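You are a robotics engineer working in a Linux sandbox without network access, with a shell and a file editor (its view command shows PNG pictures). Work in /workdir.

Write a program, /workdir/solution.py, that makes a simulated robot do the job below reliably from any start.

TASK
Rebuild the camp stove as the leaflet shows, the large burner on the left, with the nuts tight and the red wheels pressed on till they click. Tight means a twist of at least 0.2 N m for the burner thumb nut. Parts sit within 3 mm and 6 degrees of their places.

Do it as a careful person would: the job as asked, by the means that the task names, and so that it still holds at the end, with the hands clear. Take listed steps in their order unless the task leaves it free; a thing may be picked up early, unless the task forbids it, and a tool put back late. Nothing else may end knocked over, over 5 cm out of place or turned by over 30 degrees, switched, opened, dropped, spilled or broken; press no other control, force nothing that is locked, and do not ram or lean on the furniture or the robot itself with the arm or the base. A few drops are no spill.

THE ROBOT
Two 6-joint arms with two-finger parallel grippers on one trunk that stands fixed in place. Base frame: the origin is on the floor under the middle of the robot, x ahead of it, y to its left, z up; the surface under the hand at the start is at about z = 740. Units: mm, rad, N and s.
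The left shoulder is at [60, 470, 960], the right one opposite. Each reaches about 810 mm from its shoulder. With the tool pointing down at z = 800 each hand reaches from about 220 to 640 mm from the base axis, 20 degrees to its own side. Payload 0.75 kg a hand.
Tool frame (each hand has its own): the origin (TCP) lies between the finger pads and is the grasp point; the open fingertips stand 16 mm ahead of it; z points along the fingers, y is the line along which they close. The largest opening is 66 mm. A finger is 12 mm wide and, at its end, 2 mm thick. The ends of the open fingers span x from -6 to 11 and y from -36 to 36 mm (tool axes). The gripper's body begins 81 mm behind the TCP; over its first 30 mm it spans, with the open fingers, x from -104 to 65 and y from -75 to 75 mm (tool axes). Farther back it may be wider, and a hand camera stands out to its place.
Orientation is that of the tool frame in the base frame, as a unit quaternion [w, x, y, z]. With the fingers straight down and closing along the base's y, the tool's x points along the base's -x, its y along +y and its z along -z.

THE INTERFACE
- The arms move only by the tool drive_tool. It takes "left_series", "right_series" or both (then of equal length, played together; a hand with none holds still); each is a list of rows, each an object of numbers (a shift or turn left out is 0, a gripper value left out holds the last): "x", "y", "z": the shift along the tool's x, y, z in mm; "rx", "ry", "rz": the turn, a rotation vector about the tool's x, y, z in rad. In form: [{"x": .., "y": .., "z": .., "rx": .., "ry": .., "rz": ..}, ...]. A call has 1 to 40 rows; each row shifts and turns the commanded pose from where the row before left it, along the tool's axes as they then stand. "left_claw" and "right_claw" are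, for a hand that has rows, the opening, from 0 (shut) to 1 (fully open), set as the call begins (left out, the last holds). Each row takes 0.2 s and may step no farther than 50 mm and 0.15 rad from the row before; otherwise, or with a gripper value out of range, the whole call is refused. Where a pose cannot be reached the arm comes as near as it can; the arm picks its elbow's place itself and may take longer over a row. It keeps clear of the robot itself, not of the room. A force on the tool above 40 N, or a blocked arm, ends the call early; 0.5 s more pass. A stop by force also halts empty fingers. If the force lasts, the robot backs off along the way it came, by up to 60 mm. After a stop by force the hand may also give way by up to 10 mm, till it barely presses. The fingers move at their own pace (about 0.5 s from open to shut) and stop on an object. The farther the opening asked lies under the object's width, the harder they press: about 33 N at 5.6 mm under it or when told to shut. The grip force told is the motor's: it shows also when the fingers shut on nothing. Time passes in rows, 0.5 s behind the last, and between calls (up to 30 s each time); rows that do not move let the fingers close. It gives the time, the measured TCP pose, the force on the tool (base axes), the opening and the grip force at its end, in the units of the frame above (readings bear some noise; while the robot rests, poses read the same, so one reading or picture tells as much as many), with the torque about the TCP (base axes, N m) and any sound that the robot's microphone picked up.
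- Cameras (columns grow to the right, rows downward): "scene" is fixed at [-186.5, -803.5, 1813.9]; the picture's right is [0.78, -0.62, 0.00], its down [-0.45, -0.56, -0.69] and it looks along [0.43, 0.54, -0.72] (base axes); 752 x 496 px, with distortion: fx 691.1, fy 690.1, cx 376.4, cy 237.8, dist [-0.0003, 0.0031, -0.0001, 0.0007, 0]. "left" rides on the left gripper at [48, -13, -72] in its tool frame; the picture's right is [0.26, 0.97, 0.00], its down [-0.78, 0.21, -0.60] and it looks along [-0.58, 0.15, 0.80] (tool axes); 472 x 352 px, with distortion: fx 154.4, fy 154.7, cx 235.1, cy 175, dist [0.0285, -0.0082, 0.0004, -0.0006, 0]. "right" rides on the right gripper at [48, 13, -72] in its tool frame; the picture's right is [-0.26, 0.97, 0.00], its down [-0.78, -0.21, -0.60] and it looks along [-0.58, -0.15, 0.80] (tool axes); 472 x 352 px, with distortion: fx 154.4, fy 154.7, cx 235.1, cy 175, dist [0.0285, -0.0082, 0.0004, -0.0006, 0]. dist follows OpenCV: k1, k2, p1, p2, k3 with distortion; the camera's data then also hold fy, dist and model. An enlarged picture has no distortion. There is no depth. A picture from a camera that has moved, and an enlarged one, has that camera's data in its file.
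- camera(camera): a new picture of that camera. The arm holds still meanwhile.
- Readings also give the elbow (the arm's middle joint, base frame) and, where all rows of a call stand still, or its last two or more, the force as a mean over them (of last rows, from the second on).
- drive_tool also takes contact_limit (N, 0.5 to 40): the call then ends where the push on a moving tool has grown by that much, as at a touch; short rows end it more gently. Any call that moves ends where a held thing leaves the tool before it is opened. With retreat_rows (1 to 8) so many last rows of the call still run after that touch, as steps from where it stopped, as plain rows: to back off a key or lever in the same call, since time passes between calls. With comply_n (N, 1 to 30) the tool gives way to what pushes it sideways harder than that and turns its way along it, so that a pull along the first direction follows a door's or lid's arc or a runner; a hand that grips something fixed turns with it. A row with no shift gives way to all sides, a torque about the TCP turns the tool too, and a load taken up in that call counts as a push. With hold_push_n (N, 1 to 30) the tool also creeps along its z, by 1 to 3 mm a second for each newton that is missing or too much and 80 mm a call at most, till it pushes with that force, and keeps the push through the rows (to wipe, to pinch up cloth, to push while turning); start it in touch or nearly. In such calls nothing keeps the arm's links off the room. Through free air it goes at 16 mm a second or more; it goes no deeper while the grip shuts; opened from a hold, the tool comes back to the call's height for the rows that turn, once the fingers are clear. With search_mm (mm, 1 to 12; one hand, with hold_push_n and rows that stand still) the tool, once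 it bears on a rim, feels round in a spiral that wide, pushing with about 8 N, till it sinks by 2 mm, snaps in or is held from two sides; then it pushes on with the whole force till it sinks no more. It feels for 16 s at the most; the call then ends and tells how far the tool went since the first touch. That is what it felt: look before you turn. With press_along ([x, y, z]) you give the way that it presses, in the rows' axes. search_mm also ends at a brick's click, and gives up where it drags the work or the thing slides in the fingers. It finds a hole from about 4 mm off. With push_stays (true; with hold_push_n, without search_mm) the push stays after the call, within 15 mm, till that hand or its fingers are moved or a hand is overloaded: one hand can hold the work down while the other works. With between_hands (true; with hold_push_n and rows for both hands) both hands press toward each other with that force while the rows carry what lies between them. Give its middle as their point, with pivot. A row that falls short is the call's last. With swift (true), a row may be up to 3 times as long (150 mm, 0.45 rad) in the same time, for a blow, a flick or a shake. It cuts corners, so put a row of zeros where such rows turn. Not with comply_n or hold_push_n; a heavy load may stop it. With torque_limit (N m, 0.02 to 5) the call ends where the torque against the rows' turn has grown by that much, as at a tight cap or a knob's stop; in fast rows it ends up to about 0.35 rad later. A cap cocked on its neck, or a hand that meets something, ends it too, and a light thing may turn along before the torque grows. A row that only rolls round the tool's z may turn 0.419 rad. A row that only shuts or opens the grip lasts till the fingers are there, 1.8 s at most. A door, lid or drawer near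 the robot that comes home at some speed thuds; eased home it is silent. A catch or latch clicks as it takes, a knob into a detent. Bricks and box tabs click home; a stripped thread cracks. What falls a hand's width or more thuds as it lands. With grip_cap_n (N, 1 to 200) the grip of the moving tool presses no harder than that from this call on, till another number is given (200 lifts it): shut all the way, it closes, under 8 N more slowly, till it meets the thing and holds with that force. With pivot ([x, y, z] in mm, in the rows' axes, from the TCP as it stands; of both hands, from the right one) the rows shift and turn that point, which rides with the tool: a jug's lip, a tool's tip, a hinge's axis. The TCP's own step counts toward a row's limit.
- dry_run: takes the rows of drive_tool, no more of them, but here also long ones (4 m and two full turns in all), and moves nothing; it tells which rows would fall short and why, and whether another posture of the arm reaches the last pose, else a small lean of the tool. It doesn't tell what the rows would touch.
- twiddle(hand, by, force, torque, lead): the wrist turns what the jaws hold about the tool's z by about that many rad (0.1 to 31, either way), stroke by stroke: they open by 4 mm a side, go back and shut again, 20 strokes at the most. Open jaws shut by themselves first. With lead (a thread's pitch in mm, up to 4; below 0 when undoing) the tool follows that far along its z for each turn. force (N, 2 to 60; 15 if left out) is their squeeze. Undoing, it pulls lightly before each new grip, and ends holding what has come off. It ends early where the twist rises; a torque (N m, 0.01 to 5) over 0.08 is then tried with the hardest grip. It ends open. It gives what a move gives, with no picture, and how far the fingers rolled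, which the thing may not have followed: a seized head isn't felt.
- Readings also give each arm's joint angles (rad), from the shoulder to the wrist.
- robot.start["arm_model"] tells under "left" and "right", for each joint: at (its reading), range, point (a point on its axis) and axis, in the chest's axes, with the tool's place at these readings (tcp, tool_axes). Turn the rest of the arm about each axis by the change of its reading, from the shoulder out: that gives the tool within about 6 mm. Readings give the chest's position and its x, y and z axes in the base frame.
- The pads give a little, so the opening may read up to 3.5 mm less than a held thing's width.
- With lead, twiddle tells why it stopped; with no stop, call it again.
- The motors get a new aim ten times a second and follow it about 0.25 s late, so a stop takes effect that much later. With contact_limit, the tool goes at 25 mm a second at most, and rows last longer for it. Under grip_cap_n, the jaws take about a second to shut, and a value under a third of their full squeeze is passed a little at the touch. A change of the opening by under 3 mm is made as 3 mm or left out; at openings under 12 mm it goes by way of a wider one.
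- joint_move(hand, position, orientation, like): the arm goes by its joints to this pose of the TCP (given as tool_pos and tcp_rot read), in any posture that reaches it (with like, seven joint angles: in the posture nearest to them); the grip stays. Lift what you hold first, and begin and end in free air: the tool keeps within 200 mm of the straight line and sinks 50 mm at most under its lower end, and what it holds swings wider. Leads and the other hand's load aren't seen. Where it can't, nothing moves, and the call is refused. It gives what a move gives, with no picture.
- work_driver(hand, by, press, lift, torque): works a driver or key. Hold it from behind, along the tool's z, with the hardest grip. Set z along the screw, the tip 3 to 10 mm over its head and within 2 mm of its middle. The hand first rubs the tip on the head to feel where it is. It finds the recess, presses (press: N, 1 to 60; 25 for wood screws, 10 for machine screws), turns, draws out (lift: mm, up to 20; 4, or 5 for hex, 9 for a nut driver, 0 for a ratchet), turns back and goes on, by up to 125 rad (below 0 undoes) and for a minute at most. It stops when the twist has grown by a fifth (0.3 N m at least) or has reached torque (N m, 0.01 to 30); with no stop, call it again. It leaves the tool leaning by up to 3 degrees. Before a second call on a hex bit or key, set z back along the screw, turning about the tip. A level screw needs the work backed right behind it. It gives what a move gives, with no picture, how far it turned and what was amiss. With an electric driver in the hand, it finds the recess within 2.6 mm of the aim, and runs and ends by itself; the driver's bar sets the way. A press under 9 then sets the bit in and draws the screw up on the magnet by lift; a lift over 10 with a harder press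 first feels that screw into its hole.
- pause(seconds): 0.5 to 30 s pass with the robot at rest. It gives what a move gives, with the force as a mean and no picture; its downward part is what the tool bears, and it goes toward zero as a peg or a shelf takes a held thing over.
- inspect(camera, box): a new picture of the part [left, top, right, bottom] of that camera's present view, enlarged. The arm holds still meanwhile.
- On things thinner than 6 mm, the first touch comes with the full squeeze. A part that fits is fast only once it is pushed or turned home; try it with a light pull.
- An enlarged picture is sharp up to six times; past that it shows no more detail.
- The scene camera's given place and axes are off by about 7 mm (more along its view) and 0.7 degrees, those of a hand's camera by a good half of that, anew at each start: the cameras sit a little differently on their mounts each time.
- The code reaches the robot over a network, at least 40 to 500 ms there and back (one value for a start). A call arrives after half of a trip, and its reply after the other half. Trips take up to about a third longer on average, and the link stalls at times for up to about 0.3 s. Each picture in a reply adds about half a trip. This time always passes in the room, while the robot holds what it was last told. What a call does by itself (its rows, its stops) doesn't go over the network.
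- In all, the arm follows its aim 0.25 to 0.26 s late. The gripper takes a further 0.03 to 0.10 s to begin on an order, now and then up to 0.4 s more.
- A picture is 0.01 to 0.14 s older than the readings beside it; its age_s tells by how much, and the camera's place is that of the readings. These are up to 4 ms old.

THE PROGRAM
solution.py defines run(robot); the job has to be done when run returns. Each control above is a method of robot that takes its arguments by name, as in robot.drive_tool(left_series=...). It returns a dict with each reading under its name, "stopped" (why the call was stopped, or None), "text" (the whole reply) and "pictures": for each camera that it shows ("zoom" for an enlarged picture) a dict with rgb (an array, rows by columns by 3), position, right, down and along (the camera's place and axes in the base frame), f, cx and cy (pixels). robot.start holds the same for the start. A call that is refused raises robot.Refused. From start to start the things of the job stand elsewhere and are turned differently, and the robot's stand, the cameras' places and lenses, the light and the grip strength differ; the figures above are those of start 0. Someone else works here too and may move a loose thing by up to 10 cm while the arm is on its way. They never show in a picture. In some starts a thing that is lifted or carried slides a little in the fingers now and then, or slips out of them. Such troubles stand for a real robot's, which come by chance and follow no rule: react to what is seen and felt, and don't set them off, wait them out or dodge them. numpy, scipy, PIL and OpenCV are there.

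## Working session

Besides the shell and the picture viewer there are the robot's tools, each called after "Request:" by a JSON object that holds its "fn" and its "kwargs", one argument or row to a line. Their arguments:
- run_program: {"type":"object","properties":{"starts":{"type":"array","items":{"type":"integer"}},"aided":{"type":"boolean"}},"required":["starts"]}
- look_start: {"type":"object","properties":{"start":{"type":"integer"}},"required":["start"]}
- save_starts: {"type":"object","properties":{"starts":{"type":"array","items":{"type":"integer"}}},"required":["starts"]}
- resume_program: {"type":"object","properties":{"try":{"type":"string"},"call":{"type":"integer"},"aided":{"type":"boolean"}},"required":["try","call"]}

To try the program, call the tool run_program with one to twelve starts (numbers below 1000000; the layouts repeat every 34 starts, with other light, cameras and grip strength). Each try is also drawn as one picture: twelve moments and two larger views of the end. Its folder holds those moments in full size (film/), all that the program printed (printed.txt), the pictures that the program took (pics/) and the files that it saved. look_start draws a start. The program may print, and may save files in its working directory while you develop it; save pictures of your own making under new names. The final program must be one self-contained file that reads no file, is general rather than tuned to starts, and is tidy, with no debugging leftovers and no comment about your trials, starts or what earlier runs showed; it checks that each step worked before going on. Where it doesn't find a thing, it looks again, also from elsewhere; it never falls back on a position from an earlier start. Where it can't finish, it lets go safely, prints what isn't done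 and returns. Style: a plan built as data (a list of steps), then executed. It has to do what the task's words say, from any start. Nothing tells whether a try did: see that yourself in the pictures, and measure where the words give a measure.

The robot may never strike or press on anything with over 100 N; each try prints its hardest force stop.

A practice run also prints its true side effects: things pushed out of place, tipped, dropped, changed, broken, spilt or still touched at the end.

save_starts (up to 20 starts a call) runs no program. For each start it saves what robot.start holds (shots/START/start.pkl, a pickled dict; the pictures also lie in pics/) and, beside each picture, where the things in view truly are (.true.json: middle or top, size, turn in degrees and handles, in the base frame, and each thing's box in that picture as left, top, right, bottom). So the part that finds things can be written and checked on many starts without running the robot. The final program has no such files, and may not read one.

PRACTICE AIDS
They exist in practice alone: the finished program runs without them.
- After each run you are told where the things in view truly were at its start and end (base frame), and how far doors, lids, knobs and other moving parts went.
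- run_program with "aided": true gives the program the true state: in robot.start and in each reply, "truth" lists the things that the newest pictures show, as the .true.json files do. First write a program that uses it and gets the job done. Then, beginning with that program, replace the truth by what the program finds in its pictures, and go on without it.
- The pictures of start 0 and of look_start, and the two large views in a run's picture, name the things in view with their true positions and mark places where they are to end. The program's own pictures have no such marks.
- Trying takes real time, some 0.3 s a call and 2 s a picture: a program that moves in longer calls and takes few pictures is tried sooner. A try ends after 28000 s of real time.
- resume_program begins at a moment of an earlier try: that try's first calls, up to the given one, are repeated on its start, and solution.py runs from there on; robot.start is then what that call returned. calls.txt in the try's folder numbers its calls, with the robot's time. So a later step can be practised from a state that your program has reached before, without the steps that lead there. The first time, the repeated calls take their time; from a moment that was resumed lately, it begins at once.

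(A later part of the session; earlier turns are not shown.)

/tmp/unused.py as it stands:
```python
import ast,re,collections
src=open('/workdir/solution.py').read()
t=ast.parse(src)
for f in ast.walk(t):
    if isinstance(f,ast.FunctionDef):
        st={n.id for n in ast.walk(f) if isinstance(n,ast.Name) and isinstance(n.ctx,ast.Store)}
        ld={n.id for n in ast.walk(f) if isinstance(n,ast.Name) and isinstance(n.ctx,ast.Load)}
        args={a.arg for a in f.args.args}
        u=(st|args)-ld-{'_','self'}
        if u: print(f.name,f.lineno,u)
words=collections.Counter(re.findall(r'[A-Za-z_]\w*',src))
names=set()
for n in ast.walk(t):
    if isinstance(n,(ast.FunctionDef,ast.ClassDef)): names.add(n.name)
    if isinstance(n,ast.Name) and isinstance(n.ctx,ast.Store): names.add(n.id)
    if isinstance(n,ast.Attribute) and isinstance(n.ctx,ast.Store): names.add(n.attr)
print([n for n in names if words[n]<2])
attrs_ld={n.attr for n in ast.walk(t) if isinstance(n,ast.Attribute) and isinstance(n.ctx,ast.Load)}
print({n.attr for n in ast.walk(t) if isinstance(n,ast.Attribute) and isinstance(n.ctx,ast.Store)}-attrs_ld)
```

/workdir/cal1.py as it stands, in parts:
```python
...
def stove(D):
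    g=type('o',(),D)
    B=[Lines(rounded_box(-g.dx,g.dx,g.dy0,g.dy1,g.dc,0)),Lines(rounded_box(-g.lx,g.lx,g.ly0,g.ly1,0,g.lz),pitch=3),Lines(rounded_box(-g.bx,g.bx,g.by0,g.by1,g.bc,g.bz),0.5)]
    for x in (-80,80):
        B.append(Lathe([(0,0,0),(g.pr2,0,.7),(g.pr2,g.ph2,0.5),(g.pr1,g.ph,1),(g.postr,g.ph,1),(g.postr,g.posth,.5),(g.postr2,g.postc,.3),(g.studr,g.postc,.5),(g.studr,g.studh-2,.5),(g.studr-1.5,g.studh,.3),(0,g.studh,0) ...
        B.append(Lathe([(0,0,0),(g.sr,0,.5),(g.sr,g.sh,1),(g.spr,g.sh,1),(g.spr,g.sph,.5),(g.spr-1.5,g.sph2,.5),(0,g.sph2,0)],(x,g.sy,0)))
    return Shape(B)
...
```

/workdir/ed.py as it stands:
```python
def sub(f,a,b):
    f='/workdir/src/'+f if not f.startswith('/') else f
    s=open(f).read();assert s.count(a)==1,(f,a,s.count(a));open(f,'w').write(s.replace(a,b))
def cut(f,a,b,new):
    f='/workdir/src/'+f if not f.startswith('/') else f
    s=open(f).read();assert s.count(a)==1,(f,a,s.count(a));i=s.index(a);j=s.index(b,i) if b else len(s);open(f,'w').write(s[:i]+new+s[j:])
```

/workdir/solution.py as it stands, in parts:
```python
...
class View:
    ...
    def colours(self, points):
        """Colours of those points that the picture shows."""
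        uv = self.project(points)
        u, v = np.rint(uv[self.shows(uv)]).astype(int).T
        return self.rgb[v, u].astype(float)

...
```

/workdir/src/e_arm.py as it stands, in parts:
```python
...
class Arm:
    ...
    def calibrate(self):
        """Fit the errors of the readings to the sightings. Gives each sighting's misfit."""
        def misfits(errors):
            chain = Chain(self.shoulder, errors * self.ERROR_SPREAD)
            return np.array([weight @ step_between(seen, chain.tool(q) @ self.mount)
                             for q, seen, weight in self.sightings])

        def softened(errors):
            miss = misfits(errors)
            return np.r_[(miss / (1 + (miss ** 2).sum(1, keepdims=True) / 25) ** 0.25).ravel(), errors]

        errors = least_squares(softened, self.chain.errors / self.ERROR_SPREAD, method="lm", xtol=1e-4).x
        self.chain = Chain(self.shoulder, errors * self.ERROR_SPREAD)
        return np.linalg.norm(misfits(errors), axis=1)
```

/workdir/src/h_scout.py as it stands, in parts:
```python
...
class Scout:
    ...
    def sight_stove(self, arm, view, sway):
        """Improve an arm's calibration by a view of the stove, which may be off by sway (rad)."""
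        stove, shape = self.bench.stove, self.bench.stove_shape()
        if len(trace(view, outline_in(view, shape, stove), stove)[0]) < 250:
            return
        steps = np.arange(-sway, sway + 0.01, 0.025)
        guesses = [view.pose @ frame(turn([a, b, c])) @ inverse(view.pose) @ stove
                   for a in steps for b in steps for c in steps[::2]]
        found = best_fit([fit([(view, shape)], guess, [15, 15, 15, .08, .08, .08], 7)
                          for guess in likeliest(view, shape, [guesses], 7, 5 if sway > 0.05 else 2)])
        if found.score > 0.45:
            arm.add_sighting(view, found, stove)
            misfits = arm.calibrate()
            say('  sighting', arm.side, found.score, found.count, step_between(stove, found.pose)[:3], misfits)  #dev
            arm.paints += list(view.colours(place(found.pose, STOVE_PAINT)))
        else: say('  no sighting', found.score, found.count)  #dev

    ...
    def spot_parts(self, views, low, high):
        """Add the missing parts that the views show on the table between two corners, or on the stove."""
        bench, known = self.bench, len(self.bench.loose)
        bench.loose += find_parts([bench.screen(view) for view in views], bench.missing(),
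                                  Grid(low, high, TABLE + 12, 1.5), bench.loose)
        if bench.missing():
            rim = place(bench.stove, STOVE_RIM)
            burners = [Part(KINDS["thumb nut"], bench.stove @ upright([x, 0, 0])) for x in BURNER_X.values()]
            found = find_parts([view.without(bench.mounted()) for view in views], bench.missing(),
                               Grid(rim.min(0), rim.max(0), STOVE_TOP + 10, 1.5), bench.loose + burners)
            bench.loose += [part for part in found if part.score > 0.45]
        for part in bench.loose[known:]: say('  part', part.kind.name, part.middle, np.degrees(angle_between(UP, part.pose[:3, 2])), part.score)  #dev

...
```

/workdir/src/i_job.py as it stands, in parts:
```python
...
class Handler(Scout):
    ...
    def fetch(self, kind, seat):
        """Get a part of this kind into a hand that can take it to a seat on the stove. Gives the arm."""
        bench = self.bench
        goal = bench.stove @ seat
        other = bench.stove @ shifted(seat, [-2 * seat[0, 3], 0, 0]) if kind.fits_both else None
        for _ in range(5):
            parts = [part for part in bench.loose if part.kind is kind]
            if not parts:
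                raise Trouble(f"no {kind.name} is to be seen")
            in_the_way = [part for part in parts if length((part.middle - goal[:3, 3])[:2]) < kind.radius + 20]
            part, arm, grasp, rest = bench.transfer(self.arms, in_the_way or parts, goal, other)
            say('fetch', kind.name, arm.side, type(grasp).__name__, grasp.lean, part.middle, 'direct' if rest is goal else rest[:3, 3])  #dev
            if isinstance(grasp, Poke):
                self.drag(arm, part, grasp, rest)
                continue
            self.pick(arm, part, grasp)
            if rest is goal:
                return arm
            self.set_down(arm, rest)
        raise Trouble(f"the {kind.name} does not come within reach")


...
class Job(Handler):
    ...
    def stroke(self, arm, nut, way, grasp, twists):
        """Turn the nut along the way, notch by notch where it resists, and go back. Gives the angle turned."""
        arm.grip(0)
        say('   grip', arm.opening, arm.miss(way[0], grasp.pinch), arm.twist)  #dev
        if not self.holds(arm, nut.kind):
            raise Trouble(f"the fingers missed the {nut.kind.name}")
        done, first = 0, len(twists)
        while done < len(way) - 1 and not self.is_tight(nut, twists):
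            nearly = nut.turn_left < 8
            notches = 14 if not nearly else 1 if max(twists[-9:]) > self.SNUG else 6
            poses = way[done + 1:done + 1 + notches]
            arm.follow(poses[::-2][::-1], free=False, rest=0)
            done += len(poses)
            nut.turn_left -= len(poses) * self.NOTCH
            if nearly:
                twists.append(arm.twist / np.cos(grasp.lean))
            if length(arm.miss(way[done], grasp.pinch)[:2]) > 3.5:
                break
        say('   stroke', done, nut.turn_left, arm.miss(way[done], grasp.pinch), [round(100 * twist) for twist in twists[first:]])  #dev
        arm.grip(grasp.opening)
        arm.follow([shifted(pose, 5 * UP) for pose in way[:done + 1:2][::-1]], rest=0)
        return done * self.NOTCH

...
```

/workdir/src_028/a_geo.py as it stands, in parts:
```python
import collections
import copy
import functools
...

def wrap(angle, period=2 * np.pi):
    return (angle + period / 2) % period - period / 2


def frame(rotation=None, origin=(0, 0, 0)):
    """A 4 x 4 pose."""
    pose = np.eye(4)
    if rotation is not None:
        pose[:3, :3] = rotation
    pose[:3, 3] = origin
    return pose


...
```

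```bash
cd /workdir && cat > _e.py <<'E'
from ed import *
cut('a_geo.py','def wrap(angle','def frame(','')
sub('a_geo.py','import collections\n','''"""Rebuilds the camp stove.

The stove is found in the pictures and serves to calibrate both arms. The loose parts are found by their outlines
and colours. Each step of the plan fetches a part, fits it and checks the result by sight, twist or sound.
"""
import collections
''')
sub('e_arm.py',' Gives each sighting\'s misfit."""','"""')
sub('e_arm.py','        return np.linalg.norm(misfits(errors), axis=1)\n','')
sub('h_scout.py','misfits = arm.calibrate()','arm.calibrate()')
sub('h_scout.py','[:3], misfits)  #dev','[:3])  #dev')
sub('h_scout.py','        bench, known = self.bench, len(self.bench.loose)\n','        bench = self.bench\n        known = len(bench.loose)  #dev\n')
sub('i_job.py','        done, first = 0, len(twists)\n','        done = 0\n        first = len(twists)  #dev\n')
E
python3 _e.py && python3 build.py dev && python3 build.py final && python3 /tmp/unused.py && sed -n 1,45p solution.py && awk 'length>120' solution.py | wc -l && cp solution.py /workdir/final_candidate.py
```

```text
2060 lines
1968 lines
curves 349 {'eye'}
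hides 352 {'eye'}
['run']
set()
"""Rebuilds the camp stove.

The stove is found in the pictures and serves to calibrate both arms. The loose parts are found by their outlines
and colours. Each step of the plan fetches a part, fits it and checks the result by sight, twist or sound.
"""
import collections
import copy
import functools

import cv2
import numpy as np
from scipy.optimize import least_squares
from scipy.spatial.transform import Rotation

UP = np.array([0.0, 0.0, 1.0])


# ---------------------------------------------------------------- geometry

def turn(vector):
    """Rotation matrix of a rotation vector."""
    return cv2.Rodrigues(np.asarray(vector, float))[0]


def turn_vector(matrix):
    return Rotation.from_matrix(matrix).as_rotvec()


def unit(v):
    v = np.asarray(v, float)
    return v / (np.linalg.norm(v, axis=-1, keepdims=True) + 1e-12)


def length(v):
    return float(np.linalg.norm(v))


def frame(rotation=None, origin=(0, 0, 0)):
    """A 4 x 4 pose."""
    pose = np.eye(4)
    if rotation is not None:
        pose[:3, :3] = rotation
    pose[:3, 3] = origin
    return pose

0
```

Request:
{"fn": "run_program", "kwargs": {
  "starts": [1023,1024,1025,1026,1027,1028,1029,1030,1031,1032,1033,1034]
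}}

```text
start 1023: the program ran to its end; ended at 1478 s after 793 calls; force stops 0; side effects: none; picture: runs/038_start1023/film.png
truly, at the start (base frame, mm): stove body middle [465.0, -25.0, 792.0], turned -90.0 degrees; large burner dish middle [549.0, 209.0, 754.0], turned -177.0 degrees; large ribbed ring middle [401.0, 187.0, 752.0], turned -67.0 degrees; large plain ring middle [312.0, 183.0, 752.0], turned -22.0 degrees; large ribbed ring middle [425.0, 287.0, 752.0], turned -90.0 degrees; large burner plate middle [298.0, 89.0, 744.0], turned -120.0 degrees; pan support middle [620.0, 352.0, 779.0], turned -79.0 degrees; small burner dish middle [296.0, -10.0, 746.0], turned 96.0 degrees; small ribbed ring middle [377.0, -265.0, 752.0], turned 44.0 degrees; small plain ring middle [294.0, -129.0, 744.0], turned 81.0 degrees; small ribbed ring middle [502.0, -289.0, 752.0], turned 79.0 degrees; small burner plate middle [300.0, -198.0, 749.0], turned 38.0 degrees; pan support middle [590.0, -424.0, 780.0], turned 15.0 degrees; burner thumb nut middle [478.0, 439.0, 746.0], turned 131.0 degrees; gas control wheel middle [372.0, 430.0, 748.0], turned 135.0 degrees; burner thumb nut middle [461.0, -424.0, 754.0], turned -26.0 degrees
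truly, at the end (base frame, mm): stove body middle [464.0, -23.0, 792.0], turned -89.0 degrees; large burner dish middle [478.0, 58.0, 799.0], turned 161.0 degrees; large ribbed ring middle [478.0, 58.0, 809.0], turned -50.0 degrees; large plain ring middle [478.0, 57.0, 817.0], turned -77.0 degrees; large ribbed ring middle [477.0, 57.0, 825.0], turned -168.0 degrees; large burner plate middle [478.0, 57.0, 833.0], turned -128.0 degrees; pan support middle [479.0, 56.0, 821.0], turned -89.0 degrees; small burner dish middle [481.0, -102.0, 799.0], turned 56.0 degrees; small ribbed ring middle [481.0, -102.0, 809.0], turned 51.0 degrees; small plain ring middle [481.0, -102.0, 817.0], turned -3.0 degrees; small ribbed ring middle [481.0, -102.0, 825.0], turned 97.0 degrees; small burner plate middle [481.0, -102.0, 833.0], turned 52.0 degrees; pan support middle [481.0, -102.0, 821.0], turned 91.0 degrees; burner thumb nut middle [477.0, 57.0, 843.0], turned 43.0 degrees; gas control wheel middle [387.0, 56.0, 800.0], turned 3.0 degrees; burner thumb nut middle [480.0, -103.0, 843.0], turned 81.0 degrees
fit the small plate as layer 5: the small plate is not where it was
press a red wheel on for the large burner: the red wheel needs another grasp
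The stove is rebuilt.

start 1024: the program ran to its end; ended at 1455 s after 816 calls; force stops 0; side effects: none; picture: runs/038_start1024/film.png
truly, at the start (base frame, mm): stove body middle [465.0, -125.0, 792.0], turned -90.0 degrees; large burner dish middle [547.0, 125.0, 754.0], turned 118.0 degrees; large ribbed ring middle [430.0, 98.0, 752.0], turned -87.0 degrees; large plain ring middle [400.0, 323.0, 749.0], turned 94.0 degrees; large ribbed ring middle [412.0, 184.0, 752.0], turned -87.0 degrees; large burner plate middle [278.0, 115.0, 750.0], turned 90.0 degrees; pan support middle [523.0, 269.0, 781.0], turned -90.0 degrees; small burner dish middle [594.0, -352.0, 754.0], turned -121.0 degrees; small ribbed ring middle [404.0, -355.0, 752.0], turned 72.0 degrees; small plain ring middle [301.0, -85.0, 744.0], turned 88.0 degrees; small ribbed ring middle [423.0, -462.0, 752.0], turned 5.0 degrees; small burner plate middle [330.0, -436.0, 752.0], turned -112.0 degrees; pan support middle [557.0, -482.0, 781.0], turned 85.0 degrees; burner thumb nut middle [389.0, 259.0, 754.0], turned 88.0 degrees; gas control wheel middle [355.0, 105.0, 756.0], turned -53.0 degrees; burner thumb nut middle [487.0, -593.0, 746.0], turned 5.0 degrees
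truly, at the end (base frame, mm): stove body middle [462.0, -126.0, 792.0], turned -90.0 degrees; large burner dish middle [476.0, -46.0, 799.0], turned 82.0 degrees; large ribbed ring middle [476.0, -47.0, 809.0], turned -48.0 degrees; large plain ring middle [476.0, -47.0, 817.0], turned -38.0 degrees; large ribbed ring middle [476.0, -45.0, 825.0], turned -150.0 degrees; large burner plate middle [476.0, -46.0, 833.0], turned 79.0 degrees; pan support middle [477.0, -47.0, 821.0], turned 180.0 degrees; small burner dish middle [477.0, -206.0, 799.0], turned -104.0 degrees; small ribbed ring middle [478.0, -206.0, 809.0], turned 67.0 degrees; small plain ring middle [477.0, -206.0, 817.0], turned 81.0 degrees; small ribbed ring middle [477.0, -205.0, 825.0], turned 17.0 degrees; small burner plate middle [478.0, -207.0, 833.0], turned -111.0 degrees; pan support middle [477.0, -205.0, 821.0], turned 90.0 degrees; burner thumb nut middle [477.0, -46.0, 843.0], turned 83.0 degrees; gas control wheel middle [387.0, -46.0, 800.0], turned -102.0 degrees; burner thumb nut middle [477.0, -206.0, 843.0], turned 17.0 degrees
fit the large plate as layer 5: the right arm stopped: stopped in row 3 (right hand): the held thing left the tool; the commanded pose is now the measured one
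The stove is rebuilt.

start 1025: the program ran to its end; ended at 1645 s after 891 calls; force stops 0; side effects: none; picture: runs/038_start1025/film.png
truly, at the start (base frame, mm): stove body middle [523.0, -26.0, 792.0], turned -90.0 degrees; large burner dish middle [588.0, 213.0, 754.0], turned -90.0 degrees; large ribbed ring middle [488.0, 200.0, 752.0], turned -90.0 degrees; large plain ring middle [332.0, 290.0, 749.0], turned 121.0 degrees; large ribbed ring middle [475.0, 287.0, 752.0], turned -90.0 degrees; large burner plate middle [345.0, -14.0, 744.0], turned 160.0 degrees; pan support middle [640.0, 411.0, 778.0], turned 152.0 degrees; small burner dish middle [613.0, -257.0, 754.0], turned -88.0 degrees; small ribbed ring middle [508.0, -260.0, 752.0], turned -158.0 degrees; small plain ring middle [359.0, -440.0, 748.0], turned 17.0 degrees; small ribbed ring middle [467.0, -342.0, 752.0], turned 174.0 degrees; small burner plate middle [323.0, -290.0, 744.0], turned 30.0 degrees; pan support middle [699.0, -409.0, 779.0], turned -160.0 degrees; burner thumb nut middle [529.0, 452.0, 746.0], turned 77.0 degrees; gas control wheel middle [400.0, 447.0, 748.0], turned -150.0 degrees; burner thumb nut middle [577.0, -428.0, 754.0], turned 130.0 degrees
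truly, at the end (base frame, mm): stove body middle [522.0, -29.0, 792.0], turned -91.0 degrees; large burner dish middle [539.0, 52.0, 799.0], turned -110.0 degrees; large ribbed ring middle [539.0, 51.0, 809.0], turned -65.0 degrees; large plain ring middle [538.0, 51.0, 817.0], turned -152.0 degrees; large ribbed ring middle [538.0, 51.0, 825.0], turned -166.0 degrees; large burner plate middle [539.0, 51.0, 833.0], turned 141.0 degrees; pan support middle [541.0, 51.0, 821.0], turned 89.0 degrees; small burner dish middle [536.0, -108.0, 799.0], turned -72.0 degrees; small ribbed ring middle [536.0, -109.0, 809.0], turned -156.0 degrees; small plain ring middle [535.0, -108.0, 817.0], turned -114.0 degrees; small ribbed ring middle [535.0, -109.0, 825.0], turned -156.0 degrees; small burner plate middle [535.0, -108.0, 833.0], turned 66.0 degrees; pan support middle [536.0, -109.0, 821.0], turned -91.0 degrees; burner thumb nut middle [539.0, 51.0, 843.0], turned -34.0 degrees; gas control wheel middle [449.0, 53.0, 800.0], turned 101.0 degrees; burner thumb nut middle [536.0, -109.0, 842.0], turned 148.0 degrees
fit the small plain ring as layer 3: the small plain ring needs another grasp
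The stove is rebuilt.

start 1026: the program ran to its end; ended at 2190 s after 1059 calls; force stops 0; side effects: none; picture: runs/038_start1026/film.png
truly, at the start (base frame, mm): stove body middle [534.0, 26.0, 792.0], turned 0.0 degrees; large burner dish middle [665.0, 199.0, 753.0], turned 1.0 degrees; large ribbed ring middle [494.0, 205.0, 752.0], turned -91.0 degrees; large plain ring middle [394.0, 425.0, 750.0], turned 157.0 degrees; large ribbed ring middle [482.0, 292.0, 752.0], turned -91.0 degrees; large burner plate middle [397.0, 314.0, 752.0], turned -157.0 degrees; pan support middle [673.0, 329.0, 780.0], turned 99.0 degrees; small burner dish middle [590.0, -261.0, 754.0], turned -87.0 degrees; small ribbed ring middle [470.0, -241.0, 752.0], turned -28.0 degrees; small plain ring middle [335.0, -125.0, 744.0], turned -105.0 degrees; small ribbed ring middle [480.0, -340.0, 752.0], turned -87.0 degrees; small burner plate middle [489.0, -473.0, 749.0], turned 131.0 degrees; pan support middle [678.0, -404.0, 779.0], turned -149.0 degrees; burner thumb nut middle [501.0, 350.0, 754.0], turned 157.0 degrees; gas control wheel middle [320.0, 430.0, 748.0], turned -54.0 degrees; burner thumb nut middle [425.0, -331.0, 754.0], turned 123.0 degrees
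truly, at the end (base frame, mm): stove body middle [535.0, 26.0, 792.0], turned 1.0 degrees; large burner dish middle [455.0, 40.0, 799.0], turned 1.0 degrees; large ribbed ring middle [455.0, 40.0, 809.0], turned -113.0 degrees; large plain ring middle [455.0, 39.0, 817.0], turned 10.0 degrees; large ribbed ring middle [455.0, 40.0, 825.0], turned -179.0 degrees; large burner plate middle [456.0, 39.0, 833.0], turned 106.0 degrees; pan support middle [616.0, 42.0, 821.0], turned 91.0 degrees; small burner dish middle [614.0, 42.0, 799.0], turned -63.0 degrees; small ribbed ring middle [614.0, 43.0, 809.0], turned -42.0 degrees; small plain ring middle [614.0, 42.0, 817.0], turned -124.0 degrees; small ribbed ring middle [615.0, 42.0, 825.0], turned -117.0 degrees; small burner plate middle [614.0, 42.0, 833.0], turned -165.0 degrees; pan support middle [455.0, 41.0, 821.0], turned -89.0 degrees; burner thumb nut middle [615.0, 42.0, 842.0], turned 28.0 degrees; gas control wheel middle [616.0, -48.0, 801.0], turned 151.0 degrees; burner thumb nut middle [455.0, 39.0, 843.0], turned -178.0 degrees
fit the small ribbed ring as layer 2: the right arm stopped: stopped in row 14 (right hand): the held thing left the tool; the commanded pose is now the measured one
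The stove is rebuilt.

start 1027: the program ran to its end; ended at 1646 s after 853 calls; force stops 0; side effects: none; picture: runs/038_start1027/film.png
truly, at the start (base frame, mm): stove body middle [465.0, -25.0, 792.0], turned -90.0 degrees; large burner dish middle [541.0, 203.0, 754.0], turned -176.0 degrees; large ribbed ring middle [440.0, 182.0, 752.0], turned 164.0 degrees; large plain ring middle [297.0, 47.0, 744.0], turned 12.0 degrees; large ribbed ring middle [425.0, 287.0, 752.0], turned -90.0 degrees; large burner plate middle [305.0, 355.0, 752.0], turned -179.0 degrees; pan support middle [596.0, 385.0, 779.0], turned -58.0 degrees; small burner dish middle [538.0, -263.0, 754.0], turned -90.0 degrees; small ribbed ring middle [394.0, -223.0, 752.0], turned -179.0 degrees; small plain ring middle [301.0, -280.0, 752.0], turned -143.0 degrees; small ribbed ring middle [425.0, -337.0, 752.0], turned -90.0 degrees; small burner plate middle [665.0, -125.0, 744.0], turned 80.0 degrees; pan support middle [562.0, -404.0, 781.0], turned -91.0 degrees; burner thumb nut middle [465.0, 456.0, 746.0], turned -151.0 degrees; gas control wheel middle [329.0, 451.0, 748.0], turned -146.0 degrees; burner thumb nut middle [448.0, -418.0, 754.0], turned 145.0 degrees
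truly, at the end (base frame, mm): stove body middle [466.0, -25.0, 792.0], turned -90.0 degrees; large burner dish middle [481.0, 55.0, 799.0], turned 165.0 degrees; large ribbed ring middle [482.0, 55.0, 809.0], turned -176.0 degrees; large plain ring middle [481.0, 55.0, 817.0], turned -8.0 degrees; large burner plate middle [481.0, 56.0, 833.0], turned -90.0 degrees; pan support middle [482.0, 55.0, 821.0], turned -90.0 degrees; small burner dish middle [480.0, -105.0, 799.0], turned -72.0 degrees; small ribbed ring middle [480.0, -105.0, 825.0], turned 134.0 degrees; small plain ring middle [480.0, -105.0, 817.0], turned 1.0 degrees; small ribbed ring middle [480.0, -105.0, 809.0], turned -66.0 degrees; small burner plate middle [481.0, -105.0, 833.0], turned 49.0 degrees; pan support middle [480.0, -105.0, 821.0], turned -90.0 degrees; burner thumb nut middle [481.0, 55.0, 843.0], turned -165.0 degrees; gas control wheel middle [391.0, 55.0, 800.0], turned -92.0 degrees; burner thumb nut middle [481.0, -105.0, 843.0], turned -101.0 degrees; gas control wheel middle [391.0, -105.0, 800.0], turned 132.0 degrees
The stove is rebuilt.

start 1028: the program ran to its end; ended at 1692 s after 873 calls; force stops 0; side effects: none; picture: runs/038_start1028/film.png
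truly, at the start (base frame, mm): stove body middle [515.0, 25.0, 792.0], turned -90.0 degrees; large burner dish middle [636.0, 274.0, 754.0], turned -163.0 degrees; large ribbed ring middle [488.0, 250.0, 752.0], turned -90.0 degrees; large plain ring middle [332.0, 361.0, 749.0], turned 94.0 degrees; large ribbed ring middle [475.0, 337.0, 752.0], turned -90.0 degrees; large burner plate middle [358.0, 209.0, 752.0], turned 75.0 degrees; pan support middle [560.0, 452.0, 781.0], turned 81.0 degrees; small burner dish middle [581.0, -231.0, 754.0], turned 0.0 degrees; small ribbed ring middle [500.0, -223.0, 752.0], turned 104.0 degrees; small plain ring middle [362.0, -447.0, 744.0], turned -16.0 degrees; small ribbed ring middle [506.0, -285.0, 752.0], turned -3.0 degrees; small burner plate middle [364.0, -267.0, 752.0], turned -106.0 degrees; pan support middle [659.0, -368.0, 779.0], turned -149.0 degrees; burner thumb nut middle [459.0, 494.0, 746.0], turned -11.0 degrees; gas control wheel middle [408.0, 489.0, 748.0], turned 103.0 degrees; burner thumb nut middle [441.0, -357.0, 754.0], turned -16.0 degrees
truly, at the end (base frame, mm): stove body middle [519.0, 22.0, 792.0], turned -90.0 degrees; large burner dish middle [534.0, 101.0, 799.0], turned 178.0 degrees; large burner plate middle [533.0, 102.0, 833.0], turned 92.0 degrees; pan support middle [534.0, 100.0, 821.0], turned -1.0 degrees; small burner dish middle [534.0, -58.0, 799.0], turned 16.0 degrees; small ribbed ring middle [535.0, -58.0, 809.0], turned 75.0 degrees; small plain ring middle [534.0, -58.0, 817.0], turned -88.0 degrees; small ribbed ring middle [535.0, -58.0, 825.0], turned -55.0 degrees; small burner plate middle [535.0, -58.0, 832.0], turned 168.0 degrees; pan support middle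 [534.0, -59.0, 821.0], turned -90.0 degrees; burner thumb nut middle [534.0, 102.0, 843.0], turned -69.0 degrees; gas control wheel middle [444.0, 102.0, 800.0], turned 90.0 degrees; burner thumb nut middle [534.0, -58.0, 842.0], turned -111.0 degrees; gas control wheel middle [444.0, -58.0, 800.0], turned -88.0 degrees; large burner board middle [500.0, 335.0, 744.0], turned -90.0 degrees; small burner board middle [500.0, -285.0, 744.0], turned -90.0 degrees
The stove is rebuilt.

start 1029: the program ran to its end; ended at 1755 s after 917 calls; force stops 0; side effects: none; picture: runs/038_start1029/film.png
truly, at the start (base frame, mm): stove body middle [465.0, -25.0, 792.0], turned -90.0 degrees; large burner dish middle [563.0, 259.0, 754.0], turned -13.0 degrees; large ribbed ring middle [430.0, 184.0, 752.0], turned -162.0 degrees; large plain ring middle [307.0, 355.0, 752.0], turned 170.0 degrees; large ribbed ring middle [425.0, 287.0, 752.0], turned -90.0 degrees; large burner plate middle [289.0, -66.0, 744.0], turned 128.0 degrees; pan support middle [533.0, 416.0, 781.0], turned 128.0 degrees; small burner dish middle [643.0, -197.0, 746.0], turned -98.0 degrees; small ribbed ring middle [428.0, -269.0, 752.0], turned 90.0 degrees; small plain ring middle [425.0, -494.0, 744.0], turned -76.0 degrees; small ribbed ring middle [468.0, -367.0, 752.0], turned -161.0 degrees; small burner plate middle [579.0, -378.0, 752.0], turned -87.0 degrees; pan support middle [554.0, -491.0, 778.0], turned -105.0 degrees; burner thumb nut middle [378.0, 395.0, 754.0], turned -147.0 degrees; gas control wheel middle [365.0, 445.0, 748.0], turned 6.0 degrees; burner thumb nut middle [362.0, -359.0, 754.0], turned 77.0 degrees
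truly, at the end (base frame, mm): stove body middle [464.0, -20.0, 792.0], turned -88.0 degrees; large burner dish middle [477.0, 60.0, 799.0], turned -34.0 degrees; large ribbed ring middle [477.0, 60.0, 809.0], turned -149.0 degrees; large plain ring middle [477.0, 59.0, 817.0], turned -108.0 degrees; large ribbed ring middle [477.0, 60.0, 825.0], turned -66.0 degrees; large burner plate middle [477.0, 59.0, 833.0], turned 112.0 degrees; pan support middle [478.0, 60.0, 821.0], turned 2.0 degrees; small burner dish middle [482.0, -99.0, 799.0], turned -46.0 degrees; small ribbed ring middle [482.0, -100.0, 809.0], turned 96.0 degrees; small plain ring middle [482.0, -100.0, 817.0], turned -48.0 degrees; small ribbed ring middle [482.0, -100.0, 825.0], turned -153.0 degrees; small burner plate middle [482.0, -100.0, 833.0], turned -63.0 degrees; pan support middle [483.0, -101.0, 821.0], turned 2.0 degrees; burner thumb nut middle [477.0, 60.0, 843.0], turned -124.0 degrees; gas control wheel middle [387.0, 57.0, 801.0], turned 3.0 degrees; burner thumb nut middle [482.0, -100.0, 842.0], turned 60.0 degrees
fit the small dish as layer 1: the fingers did not get down to the small dish
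fit the small dish as layer 1: the small dish is not where it was
The stove is rebuilt.

start 1030: the program ran to its end; ended at 2025 s after 1084 calls; force stops 0; side effects: none; picture: runs/038_start1030/film.png
truly, at the start (base frame, mm): stove body middle [548.0, 14.0, 792.0], turned 171.0 degrees; large burner dish middle [588.0, 213.0, 754.0], turned -90.0 degrees; large ribbed ring middle [426.0, 194.0, 752.0], turned -171.0 degrees; large plain ring middle [385.0, 287.0, 752.0], turned -90.0 degrees; large ribbed ring middle [475.0, 287.0, 752.0], turned -90.0 degrees; large burner plate middle [343.0, 192.0, 752.0], turned -164.0 degrees; pan support middle [560.0, 418.0, 780.0], turned -7.0 degrees; small burner dish middle [606.0, -190.0, 752.0], turned 139.0 degrees; small ribbed ring middle [499.0, -203.0, 752.0], turned 7.0 degrees; small plain ring middle [308.0, -455.0, 744.0], turned -145.0 degrees; small ribbed ring middle [505.0, -308.0, 752.0], turned -120.0 degrees; small burner plate middle [384.0, -211.0, 752.0], turned 125.0 degrees; pan support middle [690.0, -320.0, 779.0], turned 114.0 degrees; burner thumb nut middle [465.0, 403.0, 754.0], turned 96.0 degrees; gas control wheel middle [354.0, 381.0, 756.0], turned 56.0 degrees; burner thumb nut middle [519.0, -480.0, 746.0], turned -178.0 degrees
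truly, at the end (base frame, mm): stove body middle [545.0, 15.0, 792.0], turned 170.0 degrees; large burner dish middle [621.0, -14.0, 799.0], turned -53.0 degrees; large ribbed ring middle [621.0, -14.0, 809.0], turned -91.0 degrees; large plain ring middle [622.0, -14.0, 817.0], turned 175.0 degrees; large burner plate middle [620.0, -14.0, 833.0], turned -147.0 degrees; pan support middle [464.0, 13.0, 821.0], turned -101.0 degrees; small burner dish middle [464.0, 14.0, 799.0], turned 123.0 degrees; small ribbed ring middle [464.0, 14.0, 809.0], turned -1.0 degrees; small plain ring middle [464.0, 14.0, 817.0], turned -176.0 degrees; small ribbed ring middle [464.0, 14.0, 825.0], turned -152.0 degrees; small burner plate middle [465.0, 15.0, 833.0], turned 65.0 degrees; pan support middle [621.0, -14.0, 821.0], turned 170.0 degrees; burner thumb nut middle [464.0, 14.0, 842.0], turned -31.0 degrees; gas control wheel middle [480.0, 103.0, 800.0], turned -20.0 degrees; burner thumb nut middle [621.0, -14.0, 843.0], turned 118.0 degrees; gas control wheel middle [637.0, 74.0, 800.0], turned -59.0 degrees
fit the large plate as layer 5: the left arm stopped: stopped in row 3 (left hand): the held thing left the tool; the commanded pose is now the measured one
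press a red wheel on for the large burner: the red wheel is not where it was
The stove is rebuilt.

start 1031: the program ran to its end; ended at 3050 s after 1616 calls; force stops 0; side effects: stove wheel s on the floor; picture: runs/038_start1031/film.png
truly, at the start (base frame, mm): stove body middle [515.0, 25.0, 792.0], turned -90.0 degrees; large burner dish middle [529.0, 448.0, 754.0], turned -14.0 degrees; large ribbed ring middle [552.0, 262.0, 752.0], turned -97.0 degrees; large plain ring middle [392.0, 256.0, 752.0], turned 62.0 degrees; large ribbed ring middle [475.0, 337.0, 752.0], turned -90.0 degrees; large burner plate middle [385.0, 482.0, 748.0], turned 80.0 degrees; pan support middle [681.0, 416.0, 778.0], turned -81.0 degrees; small burner dish middle [683.0, -101.0, 746.0], turned 157.0 degrees; small ribbed ring middle [522.0, -179.0, 752.0], turned -62.0 degrees; small plain ring middle [316.0, -314.0, 744.0], turned -89.0 degrees; small ribbed ring middle [445.0, -343.0, 752.0], turned -156.0 degrees; small burner plate middle [545.0, -461.0, 744.0], turned 55.0 degrees; pan support middle [686.0, -342.0, 778.0], turned -61.0 degrees; burner thumb nut middle [391.0, 418.0, 754.0], turned -105.0 degrees; gas control wheel middle [317.0, 417.0, 748.0], turned 42.0 degrees; burner thumb nut middle [527.0, -357.0, 754.0], turned -54.0 degrees
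truly, at the end (base frame, mm): stove body middle [519.0, 22.0, 792.0], turned -90.0 degrees; large burner dish middle [535.0, 103.0, 799.0], turned -54.0 degrees; large ribbed ring middle [534.0, 103.0, 809.0], turned -116.0 degrees; large plain ring middle [534.0, 102.0, 817.0], turned 97.0 degrees; large ribbed ring middle [534.0, 102.0, 825.0], turned -114.0 degrees; large burner plate middle [534.0, 103.0, 833.0], turned -55.0 degrees; pan support middle [536.0, 102.0, 821.0], turned -90.0 degrees; small burner dish middle [534.0, -57.0, 799.0], turned -147.0 degrees; small ribbed ring middle [534.0, -58.0, 809.0], turned -89.0 degrees; small plain ring middle [534.0, -57.0, 817.0], turned 161.0 degrees; small ribbed ring middle [535.0, -57.0, 825.0], turned 147.0 degrees; small burner plate middle [533.0, -58.0, 833.0], turned 100.0 degrees; pan support middle [534.0, -57.0, 821.0], turned 0.0 degrees; burner thumb nut middle [535.0, 102.0, 843.0], turned -35.0 degrees; gas control wheel middle [445.0, 103.0, 800.0], turned 38.0 degrees; burner thumb nut middle [534.0, -58.0, 843.0], turned -99.0 degrees
press a red wheel on for the small burner: the right arm stopped: stopped in row 4 (right hand): the held thing left the tool; the commanded pose is now the measured one
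press a red wheel on for the small burner: no red wheel is to be seen
press a red wheel on for the small burner: no red wheel is to be seen
press a red wheel on for the small burner: no red wheel is to be seen
press a red wheel on for the small burner: the red wheel is not where it was
press a red wheel on for the small burner: no red wheel is to be seen
press a red wheel on for the small burner: no red wheel is to be seen
press a red wheel on for the small burner: no red wheel is to be seen
press a red wheel on for the small burner: no red wheel is to be seen
not done: press a red wheel on for the small burner
not done: check the pan support of the large burner
not done: check the pan support of the small burner

start 1032: the program ran to its end; ended at 1779 s after 881 calls; force stops 0; side effects: none; picture: runs/038_start1032/film.png
truly, at the start (base frame, mm): stove body middle [437.0, -78.0, 792.0], turned -90.0 degrees; large burner dish middle [583.0, 158.0, 754.0], turned 105.0 degrees; large ribbed ring middle [438.0, 150.0, 752.0], turned -90.0 degrees; large plain ring middle [324.0, 269.0, 752.0], turned -99.0 degrees; large ribbed ring middle [425.0, 237.0, 752.0], turned -90.0 degrees; large burner plate middle [644.0, -77.0, 744.0], turned 88.0 degrees; pan support middle [588.0, 310.0, 781.0], turned 64.0 degrees; small burner dish middle [617.0, -170.0, 746.0], turned 175.0 degrees; small ribbed ring middle [438.0, -300.0, 752.0], turned -90.0 degrees; small plain ring middle [291.0, -423.0, 751.0], turned -70.0 degrees; small ribbed ring middle [423.0, -405.0, 752.0], turned -123.0 degrees; small burner plate middle [531.0, -292.0, 752.0], turned -32.0 degrees; pan support middle [573.0, -426.0, 781.0], turned 127.0 degrees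; burner thumb nut middle [396.0, 385.0, 746.0], turned 116.0 degrees; gas control wheel middle [314.0, 370.0, 753.0], turned 95.0 degrees; burner thumb nut middle [471.0, -539.0, 746.0], turned 114.0 degrees
truly, at the end (base frame, mm): stove body middle [437.0, -79.0, 792.0], turned -91.0 degrees; large burner dish middle [453.0, 2.0, 799.0], turned 80.0 degrees; large ribbed ring middle [453.0, 1.0, 809.0], turned -74.0 degrees; large plain ring middle [452.0, 1.0, 817.0], turned -43.0 degrees; large ribbed ring middle [453.0, 1.0, 825.0], turned -50.0 degrees; large burner plate middle [453.0, 0.0, 833.0], turned 125.0 degrees; pan support middle [453.0, 0.0, 821.0], turned -1.0 degrees; small burner dish middle [450.0, -158.0, 799.0], turned -175.0 degrees; small ribbed ring middle [450.0, -158.0, 825.0], turned -116.0 degrees; small plain ring middle [452.0, -159.0, 817.0], turned -63.0 degrees; small ribbed ring middle [452.0, -159.0, 809.0], turned -104.0 degrees; small burner plate middle [451.0, -159.0, 833.0], turned -70.0 degrees; pan support middle [451.0, -158.0, 821.0], turned 179.0 degrees; burner thumb nut middle [452.0, 1.0, 843.0], turned 137.0 degrees; gas control wheel middle [362.0, 2.0, 800.0], turned -56.0 degrees; burner thumb nut middle [451.0, -159.0, 843.0], turned 128.0 degrees
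fit the large ribbed ring as layer 4: the left arm stopped: stopped in row 1 (left hand): the held thing left the tool; the commanded pose is now the measured one
fit the small ribbed ring as layer 4: the right arm stopped: stopped in row 1 (right hand): the held thing left the tool; the commanded pose is now the measured one
press a red wheel on for the small burner: the red wheel needs another grasp
The stove is rebuilt.

start 1033: the program ran to its end; ended at 1731 s after 857 calls; force stops 0; side effects: none; picture: runs/038_start1033/film.png
truly, at the start (base frame, mm): stove body middle [465.0, -125.0, 792.0], turned -90.0 degrees; large burner dish middle [584.0, 105.0, 754.0], turned -103.0 degrees; large ribbed ring middle [438.0, 100.0, 752.0], turned -90.0 degrees; large plain ring middle [335.0, 187.0, 752.0], turned -90.0 degrees; large ribbed ring middle [425.0, 187.0, 752.0], turned -90.0 degrees; large burner plate middle [277.0, -48.0, 744.0], turned -116.0 degrees; pan support middle [590.0, 252.0, 781.0], turned -41.0 degrees; small burner dish middle [591.0, -388.0, 753.0], turned 1.0 degrees; small ribbed ring middle [393.0, -372.0, 752.0], turned 56.0 degrees; small plain ring middle [454.0, -551.0, 752.0], turned -120.0 degrees; small ribbed ring middle [405.0, -436.0, 752.0], turned -90.0 degrees; small burner plate middle [301.0, -366.0, 752.0], turned -87.0 degrees; pan support middle [594.0, -548.0, 778.0], turned -173.0 degrees; burner thumb nut middle [450.0, 303.0, 754.0], turned -110.0 degrees; gas control wheel middle [345.0, 346.0, 748.0], turned 162.0 degrees; burner thumb nut middle [368.0, -533.0, 754.0], turned 127.0 degrees
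truly, at the end (base frame, mm): stove body middle [460.0, -127.0, 792.0], turned -89.0 degrees; large burner dish middle [474.0, -47.0, 799.0], turned -127.0 degrees; large ribbed ring middle [474.0, -47.0, 809.0], turned -65.0 degrees; large plain ring middle [474.0, -47.0, 817.0], turned -162.0 degrees; large burner plate middle [474.0, -47.0, 833.0], turned -103.0 degrees; pan support middle [475.0, -48.0, 821.0], turned -89.0 degrees; small burner dish middle [476.0, -207.0, 799.0], turned 36.0 degrees; small ribbed ring middle [476.0, -207.0, 809.0], turned 34.0 degrees; small plain ring middle [476.0, -206.0, 817.0], turned -118.0 degrees; small ribbed ring middle [476.0, -207.0, 825.0], turned -87.0 degrees; small burner plate middle [477.0, -207.0, 833.0], turned -70.0 degrees; pan support middle [477.0, -207.0, 821.0], turned -90.0 degrees; burner thumb nut middle [474.0, -47.0, 843.0], turned -130.0 degrees; gas control wheel middle [384.0, -48.0, 800.0], turned -150.0 degrees; burner thumb nut middle [476.0, -207.0, 842.0], turned 125.0 degrees; gas control wheel middle [386.0, -208.0, 800.0], turned 93.0 degrees
fit the large plain ring as layer 3: the left arm stopped: stopped in row 1 (left hand): the held thing left the tool; the commanded pose is now the measured one
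fit the large ribbed ring as layer 4: the left arm stopped: stopped in row 7 (left hand): the held thing left the tool; the commanded pose is now the measured one
The stove is rebuilt.

start 1034: the program ran to its end; ended at 2167 s after 1195 calls; force stops 0; side effects: none; picture: runs/038_start1034/film.png
truly, at the start (base frame, mm): stove body middle [560.0, -9.0, 792.0], turned 175.0 degrees; large burner dish middle [746.0, 217.0, 754.0], turned -47.0 degrees; large ribbed ring middle [585.0, 198.0, 752.0], turned 109.0 degrees; large plain ring middle [471.0, 291.0, 752.0], turned -88.0 degrees; large ribbed ring middle [561.0, 295.0, 752.0], turned -88.0 degrees; large burner plate middle [354.0, 430.0, 744.0], turned -153.0 degrees; pan support middle [677.0, 422.0, 781.0], turned 163.0 degrees; small burner dish middle [475.0, -339.0, 754.0], turned -55.0 degrees; small ribbed ring middle [548.0, -201.0, 752.0], turned -57.0 degrees; small plain ring middle [457.0, -172.0, 744.0], turned 75.0 degrees; small ribbed ring middle [589.0, -350.0, 752.0], turned -15.0 degrees; small burner plate middle [418.0, -441.0, 752.0], turned 70.0 degrees; pan support middle [726.0, -399.0, 779.0], turned -30.0 degrees; burner thumb nut middle [503.0, 420.0, 752.0], turned -173.0 degrees; gas control wheel middle [381.0, 345.0, 748.0], turned 108.0 degrees; burner thumb nut middle [523.0, -501.0, 746.0], turned -120.0 degrees
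truly, at the end (base frame, mm): stove body middle [556.0, -13.0, 792.0], turned 174.0 degrees; large burner dish middle [634.0, -35.0, 799.0], turned -28.0 degrees; large ribbed ring middle [633.0, -36.0, 809.0], turned 59.0 degrees; large plain ring middle [634.0, -35.0, 817.0], turned -109.0 degrees; large ribbed ring middle [633.0, -35.0, 825.0], turned -142.0 degrees; large burner plate middle [633.0, -35.0, 833.0], turned -173.0 degrees; pan support middle [475.0, -21.0, 821.0], turned 84.0 degrees; small burner dish middle [475.0, -19.0, 799.0], turned -74.0 degrees; small ribbed ring middle [475.0, -19.0, 809.0], turned -39.0 degrees; small plain ring middle [476.0, -19.0, 817.0], turned 76.0 degrees; small ribbed ring middle [475.0, -19.0, 825.0], turned -1.0 degrees; small burner plate middle [476.0, -20.0, 832.0], turned 104.0 degrees; pan support middle [635.0, -35.0, 821.0], turned -6.0 degrees; burner thumb nut middle [475.0, -19.0, 842.0], turned -2.0 degrees; gas control wheel middle [484.0, 70.0, 800.0], turned 7.0 degrees; burner thumb nut middle [634.0, -36.0, 843.0], turned 173.0 degrees
fit the small ribbed ring as layer 4: the small ribbed ring is not on its seat
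fit the large plate as layer 5: the left arm stopped: stopped in row 4 (left hand): the held thing left the tool; the commanded pose is now the measured one
fit the large plate as layer 5: the right arm stopped: stopped in row 1 (right hand): the held thing left the tool; the commanded pose is now the measured one
screw the thumb nut tight on the large burner: the thumb nut is not on its stud
press a red wheel on for the large burner: the red wheel has tipped in the fingers
The stove is rebuilt.
```

View /workdir/runs/038_start1031/film.png

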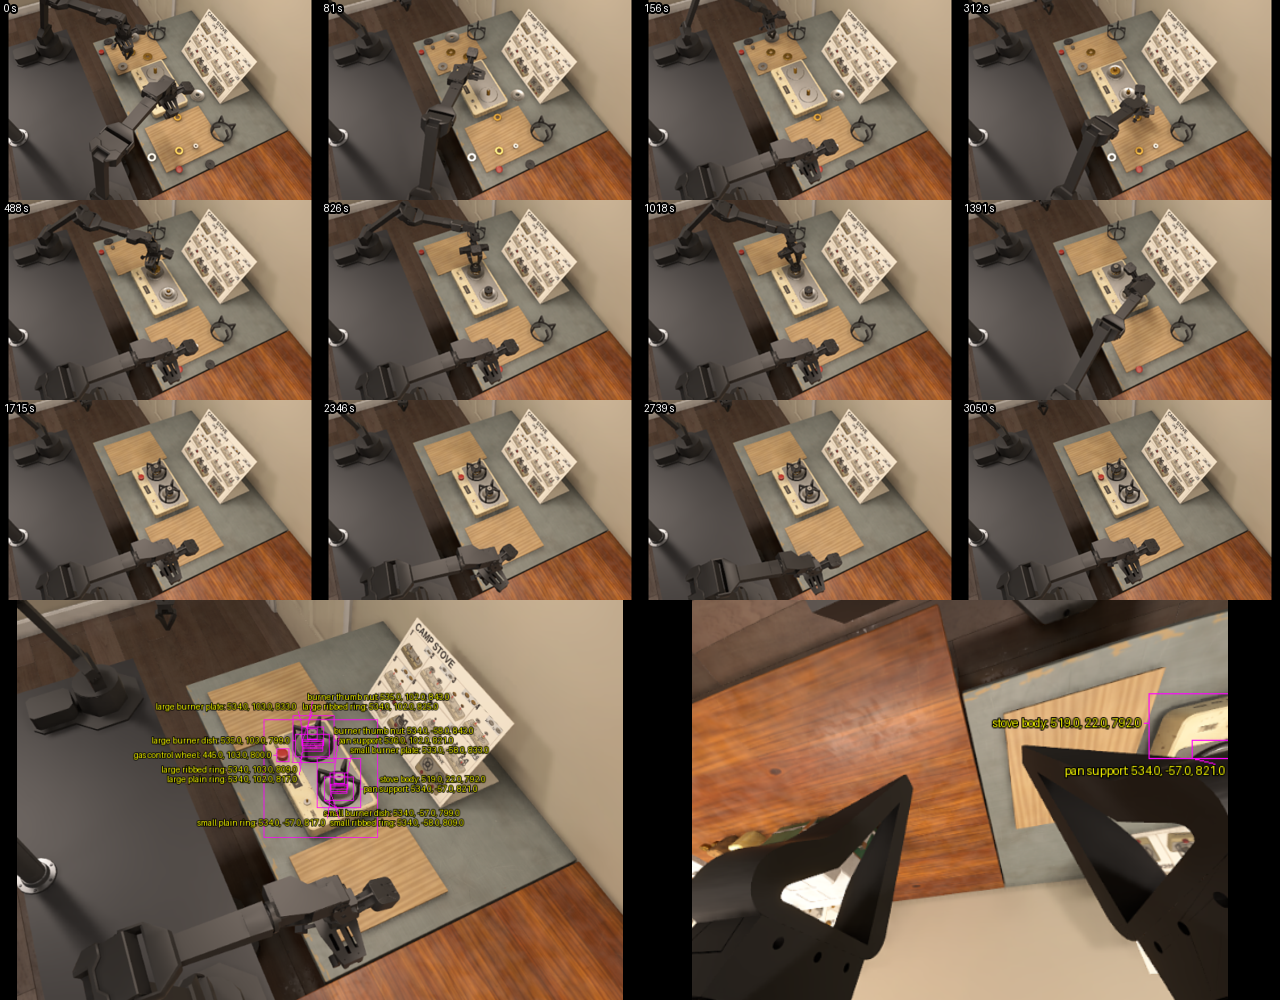

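```bash
cd /workdir && ls runs/038_start1031 | head -20; grep -n "left the tool" runs/038_start1031/calls.txt | cut -c1-300; sed -n 1,5p runs/038_start1031/calls.txt | cut -c1-300; ls runs/038_start1031/pics | wc -l; ls runs/038_start1031/film
```

```text
calls.txt
film
film.png
pics
printed.txt
solution.py
1 1.2 s pause
2 2.4 s pause
3 4.2 s joint_move
4 5.8 s joint_move
5 6.6 s camera
1096
00_0s.png
01_81s.png
02_156s.png
03_312s.png
04_488s.png
05_826s.png
06_1018s.png
07_1391s.png
08_1715s.png
09_2346s.png
10_2739s.png
11_3050s.png
```

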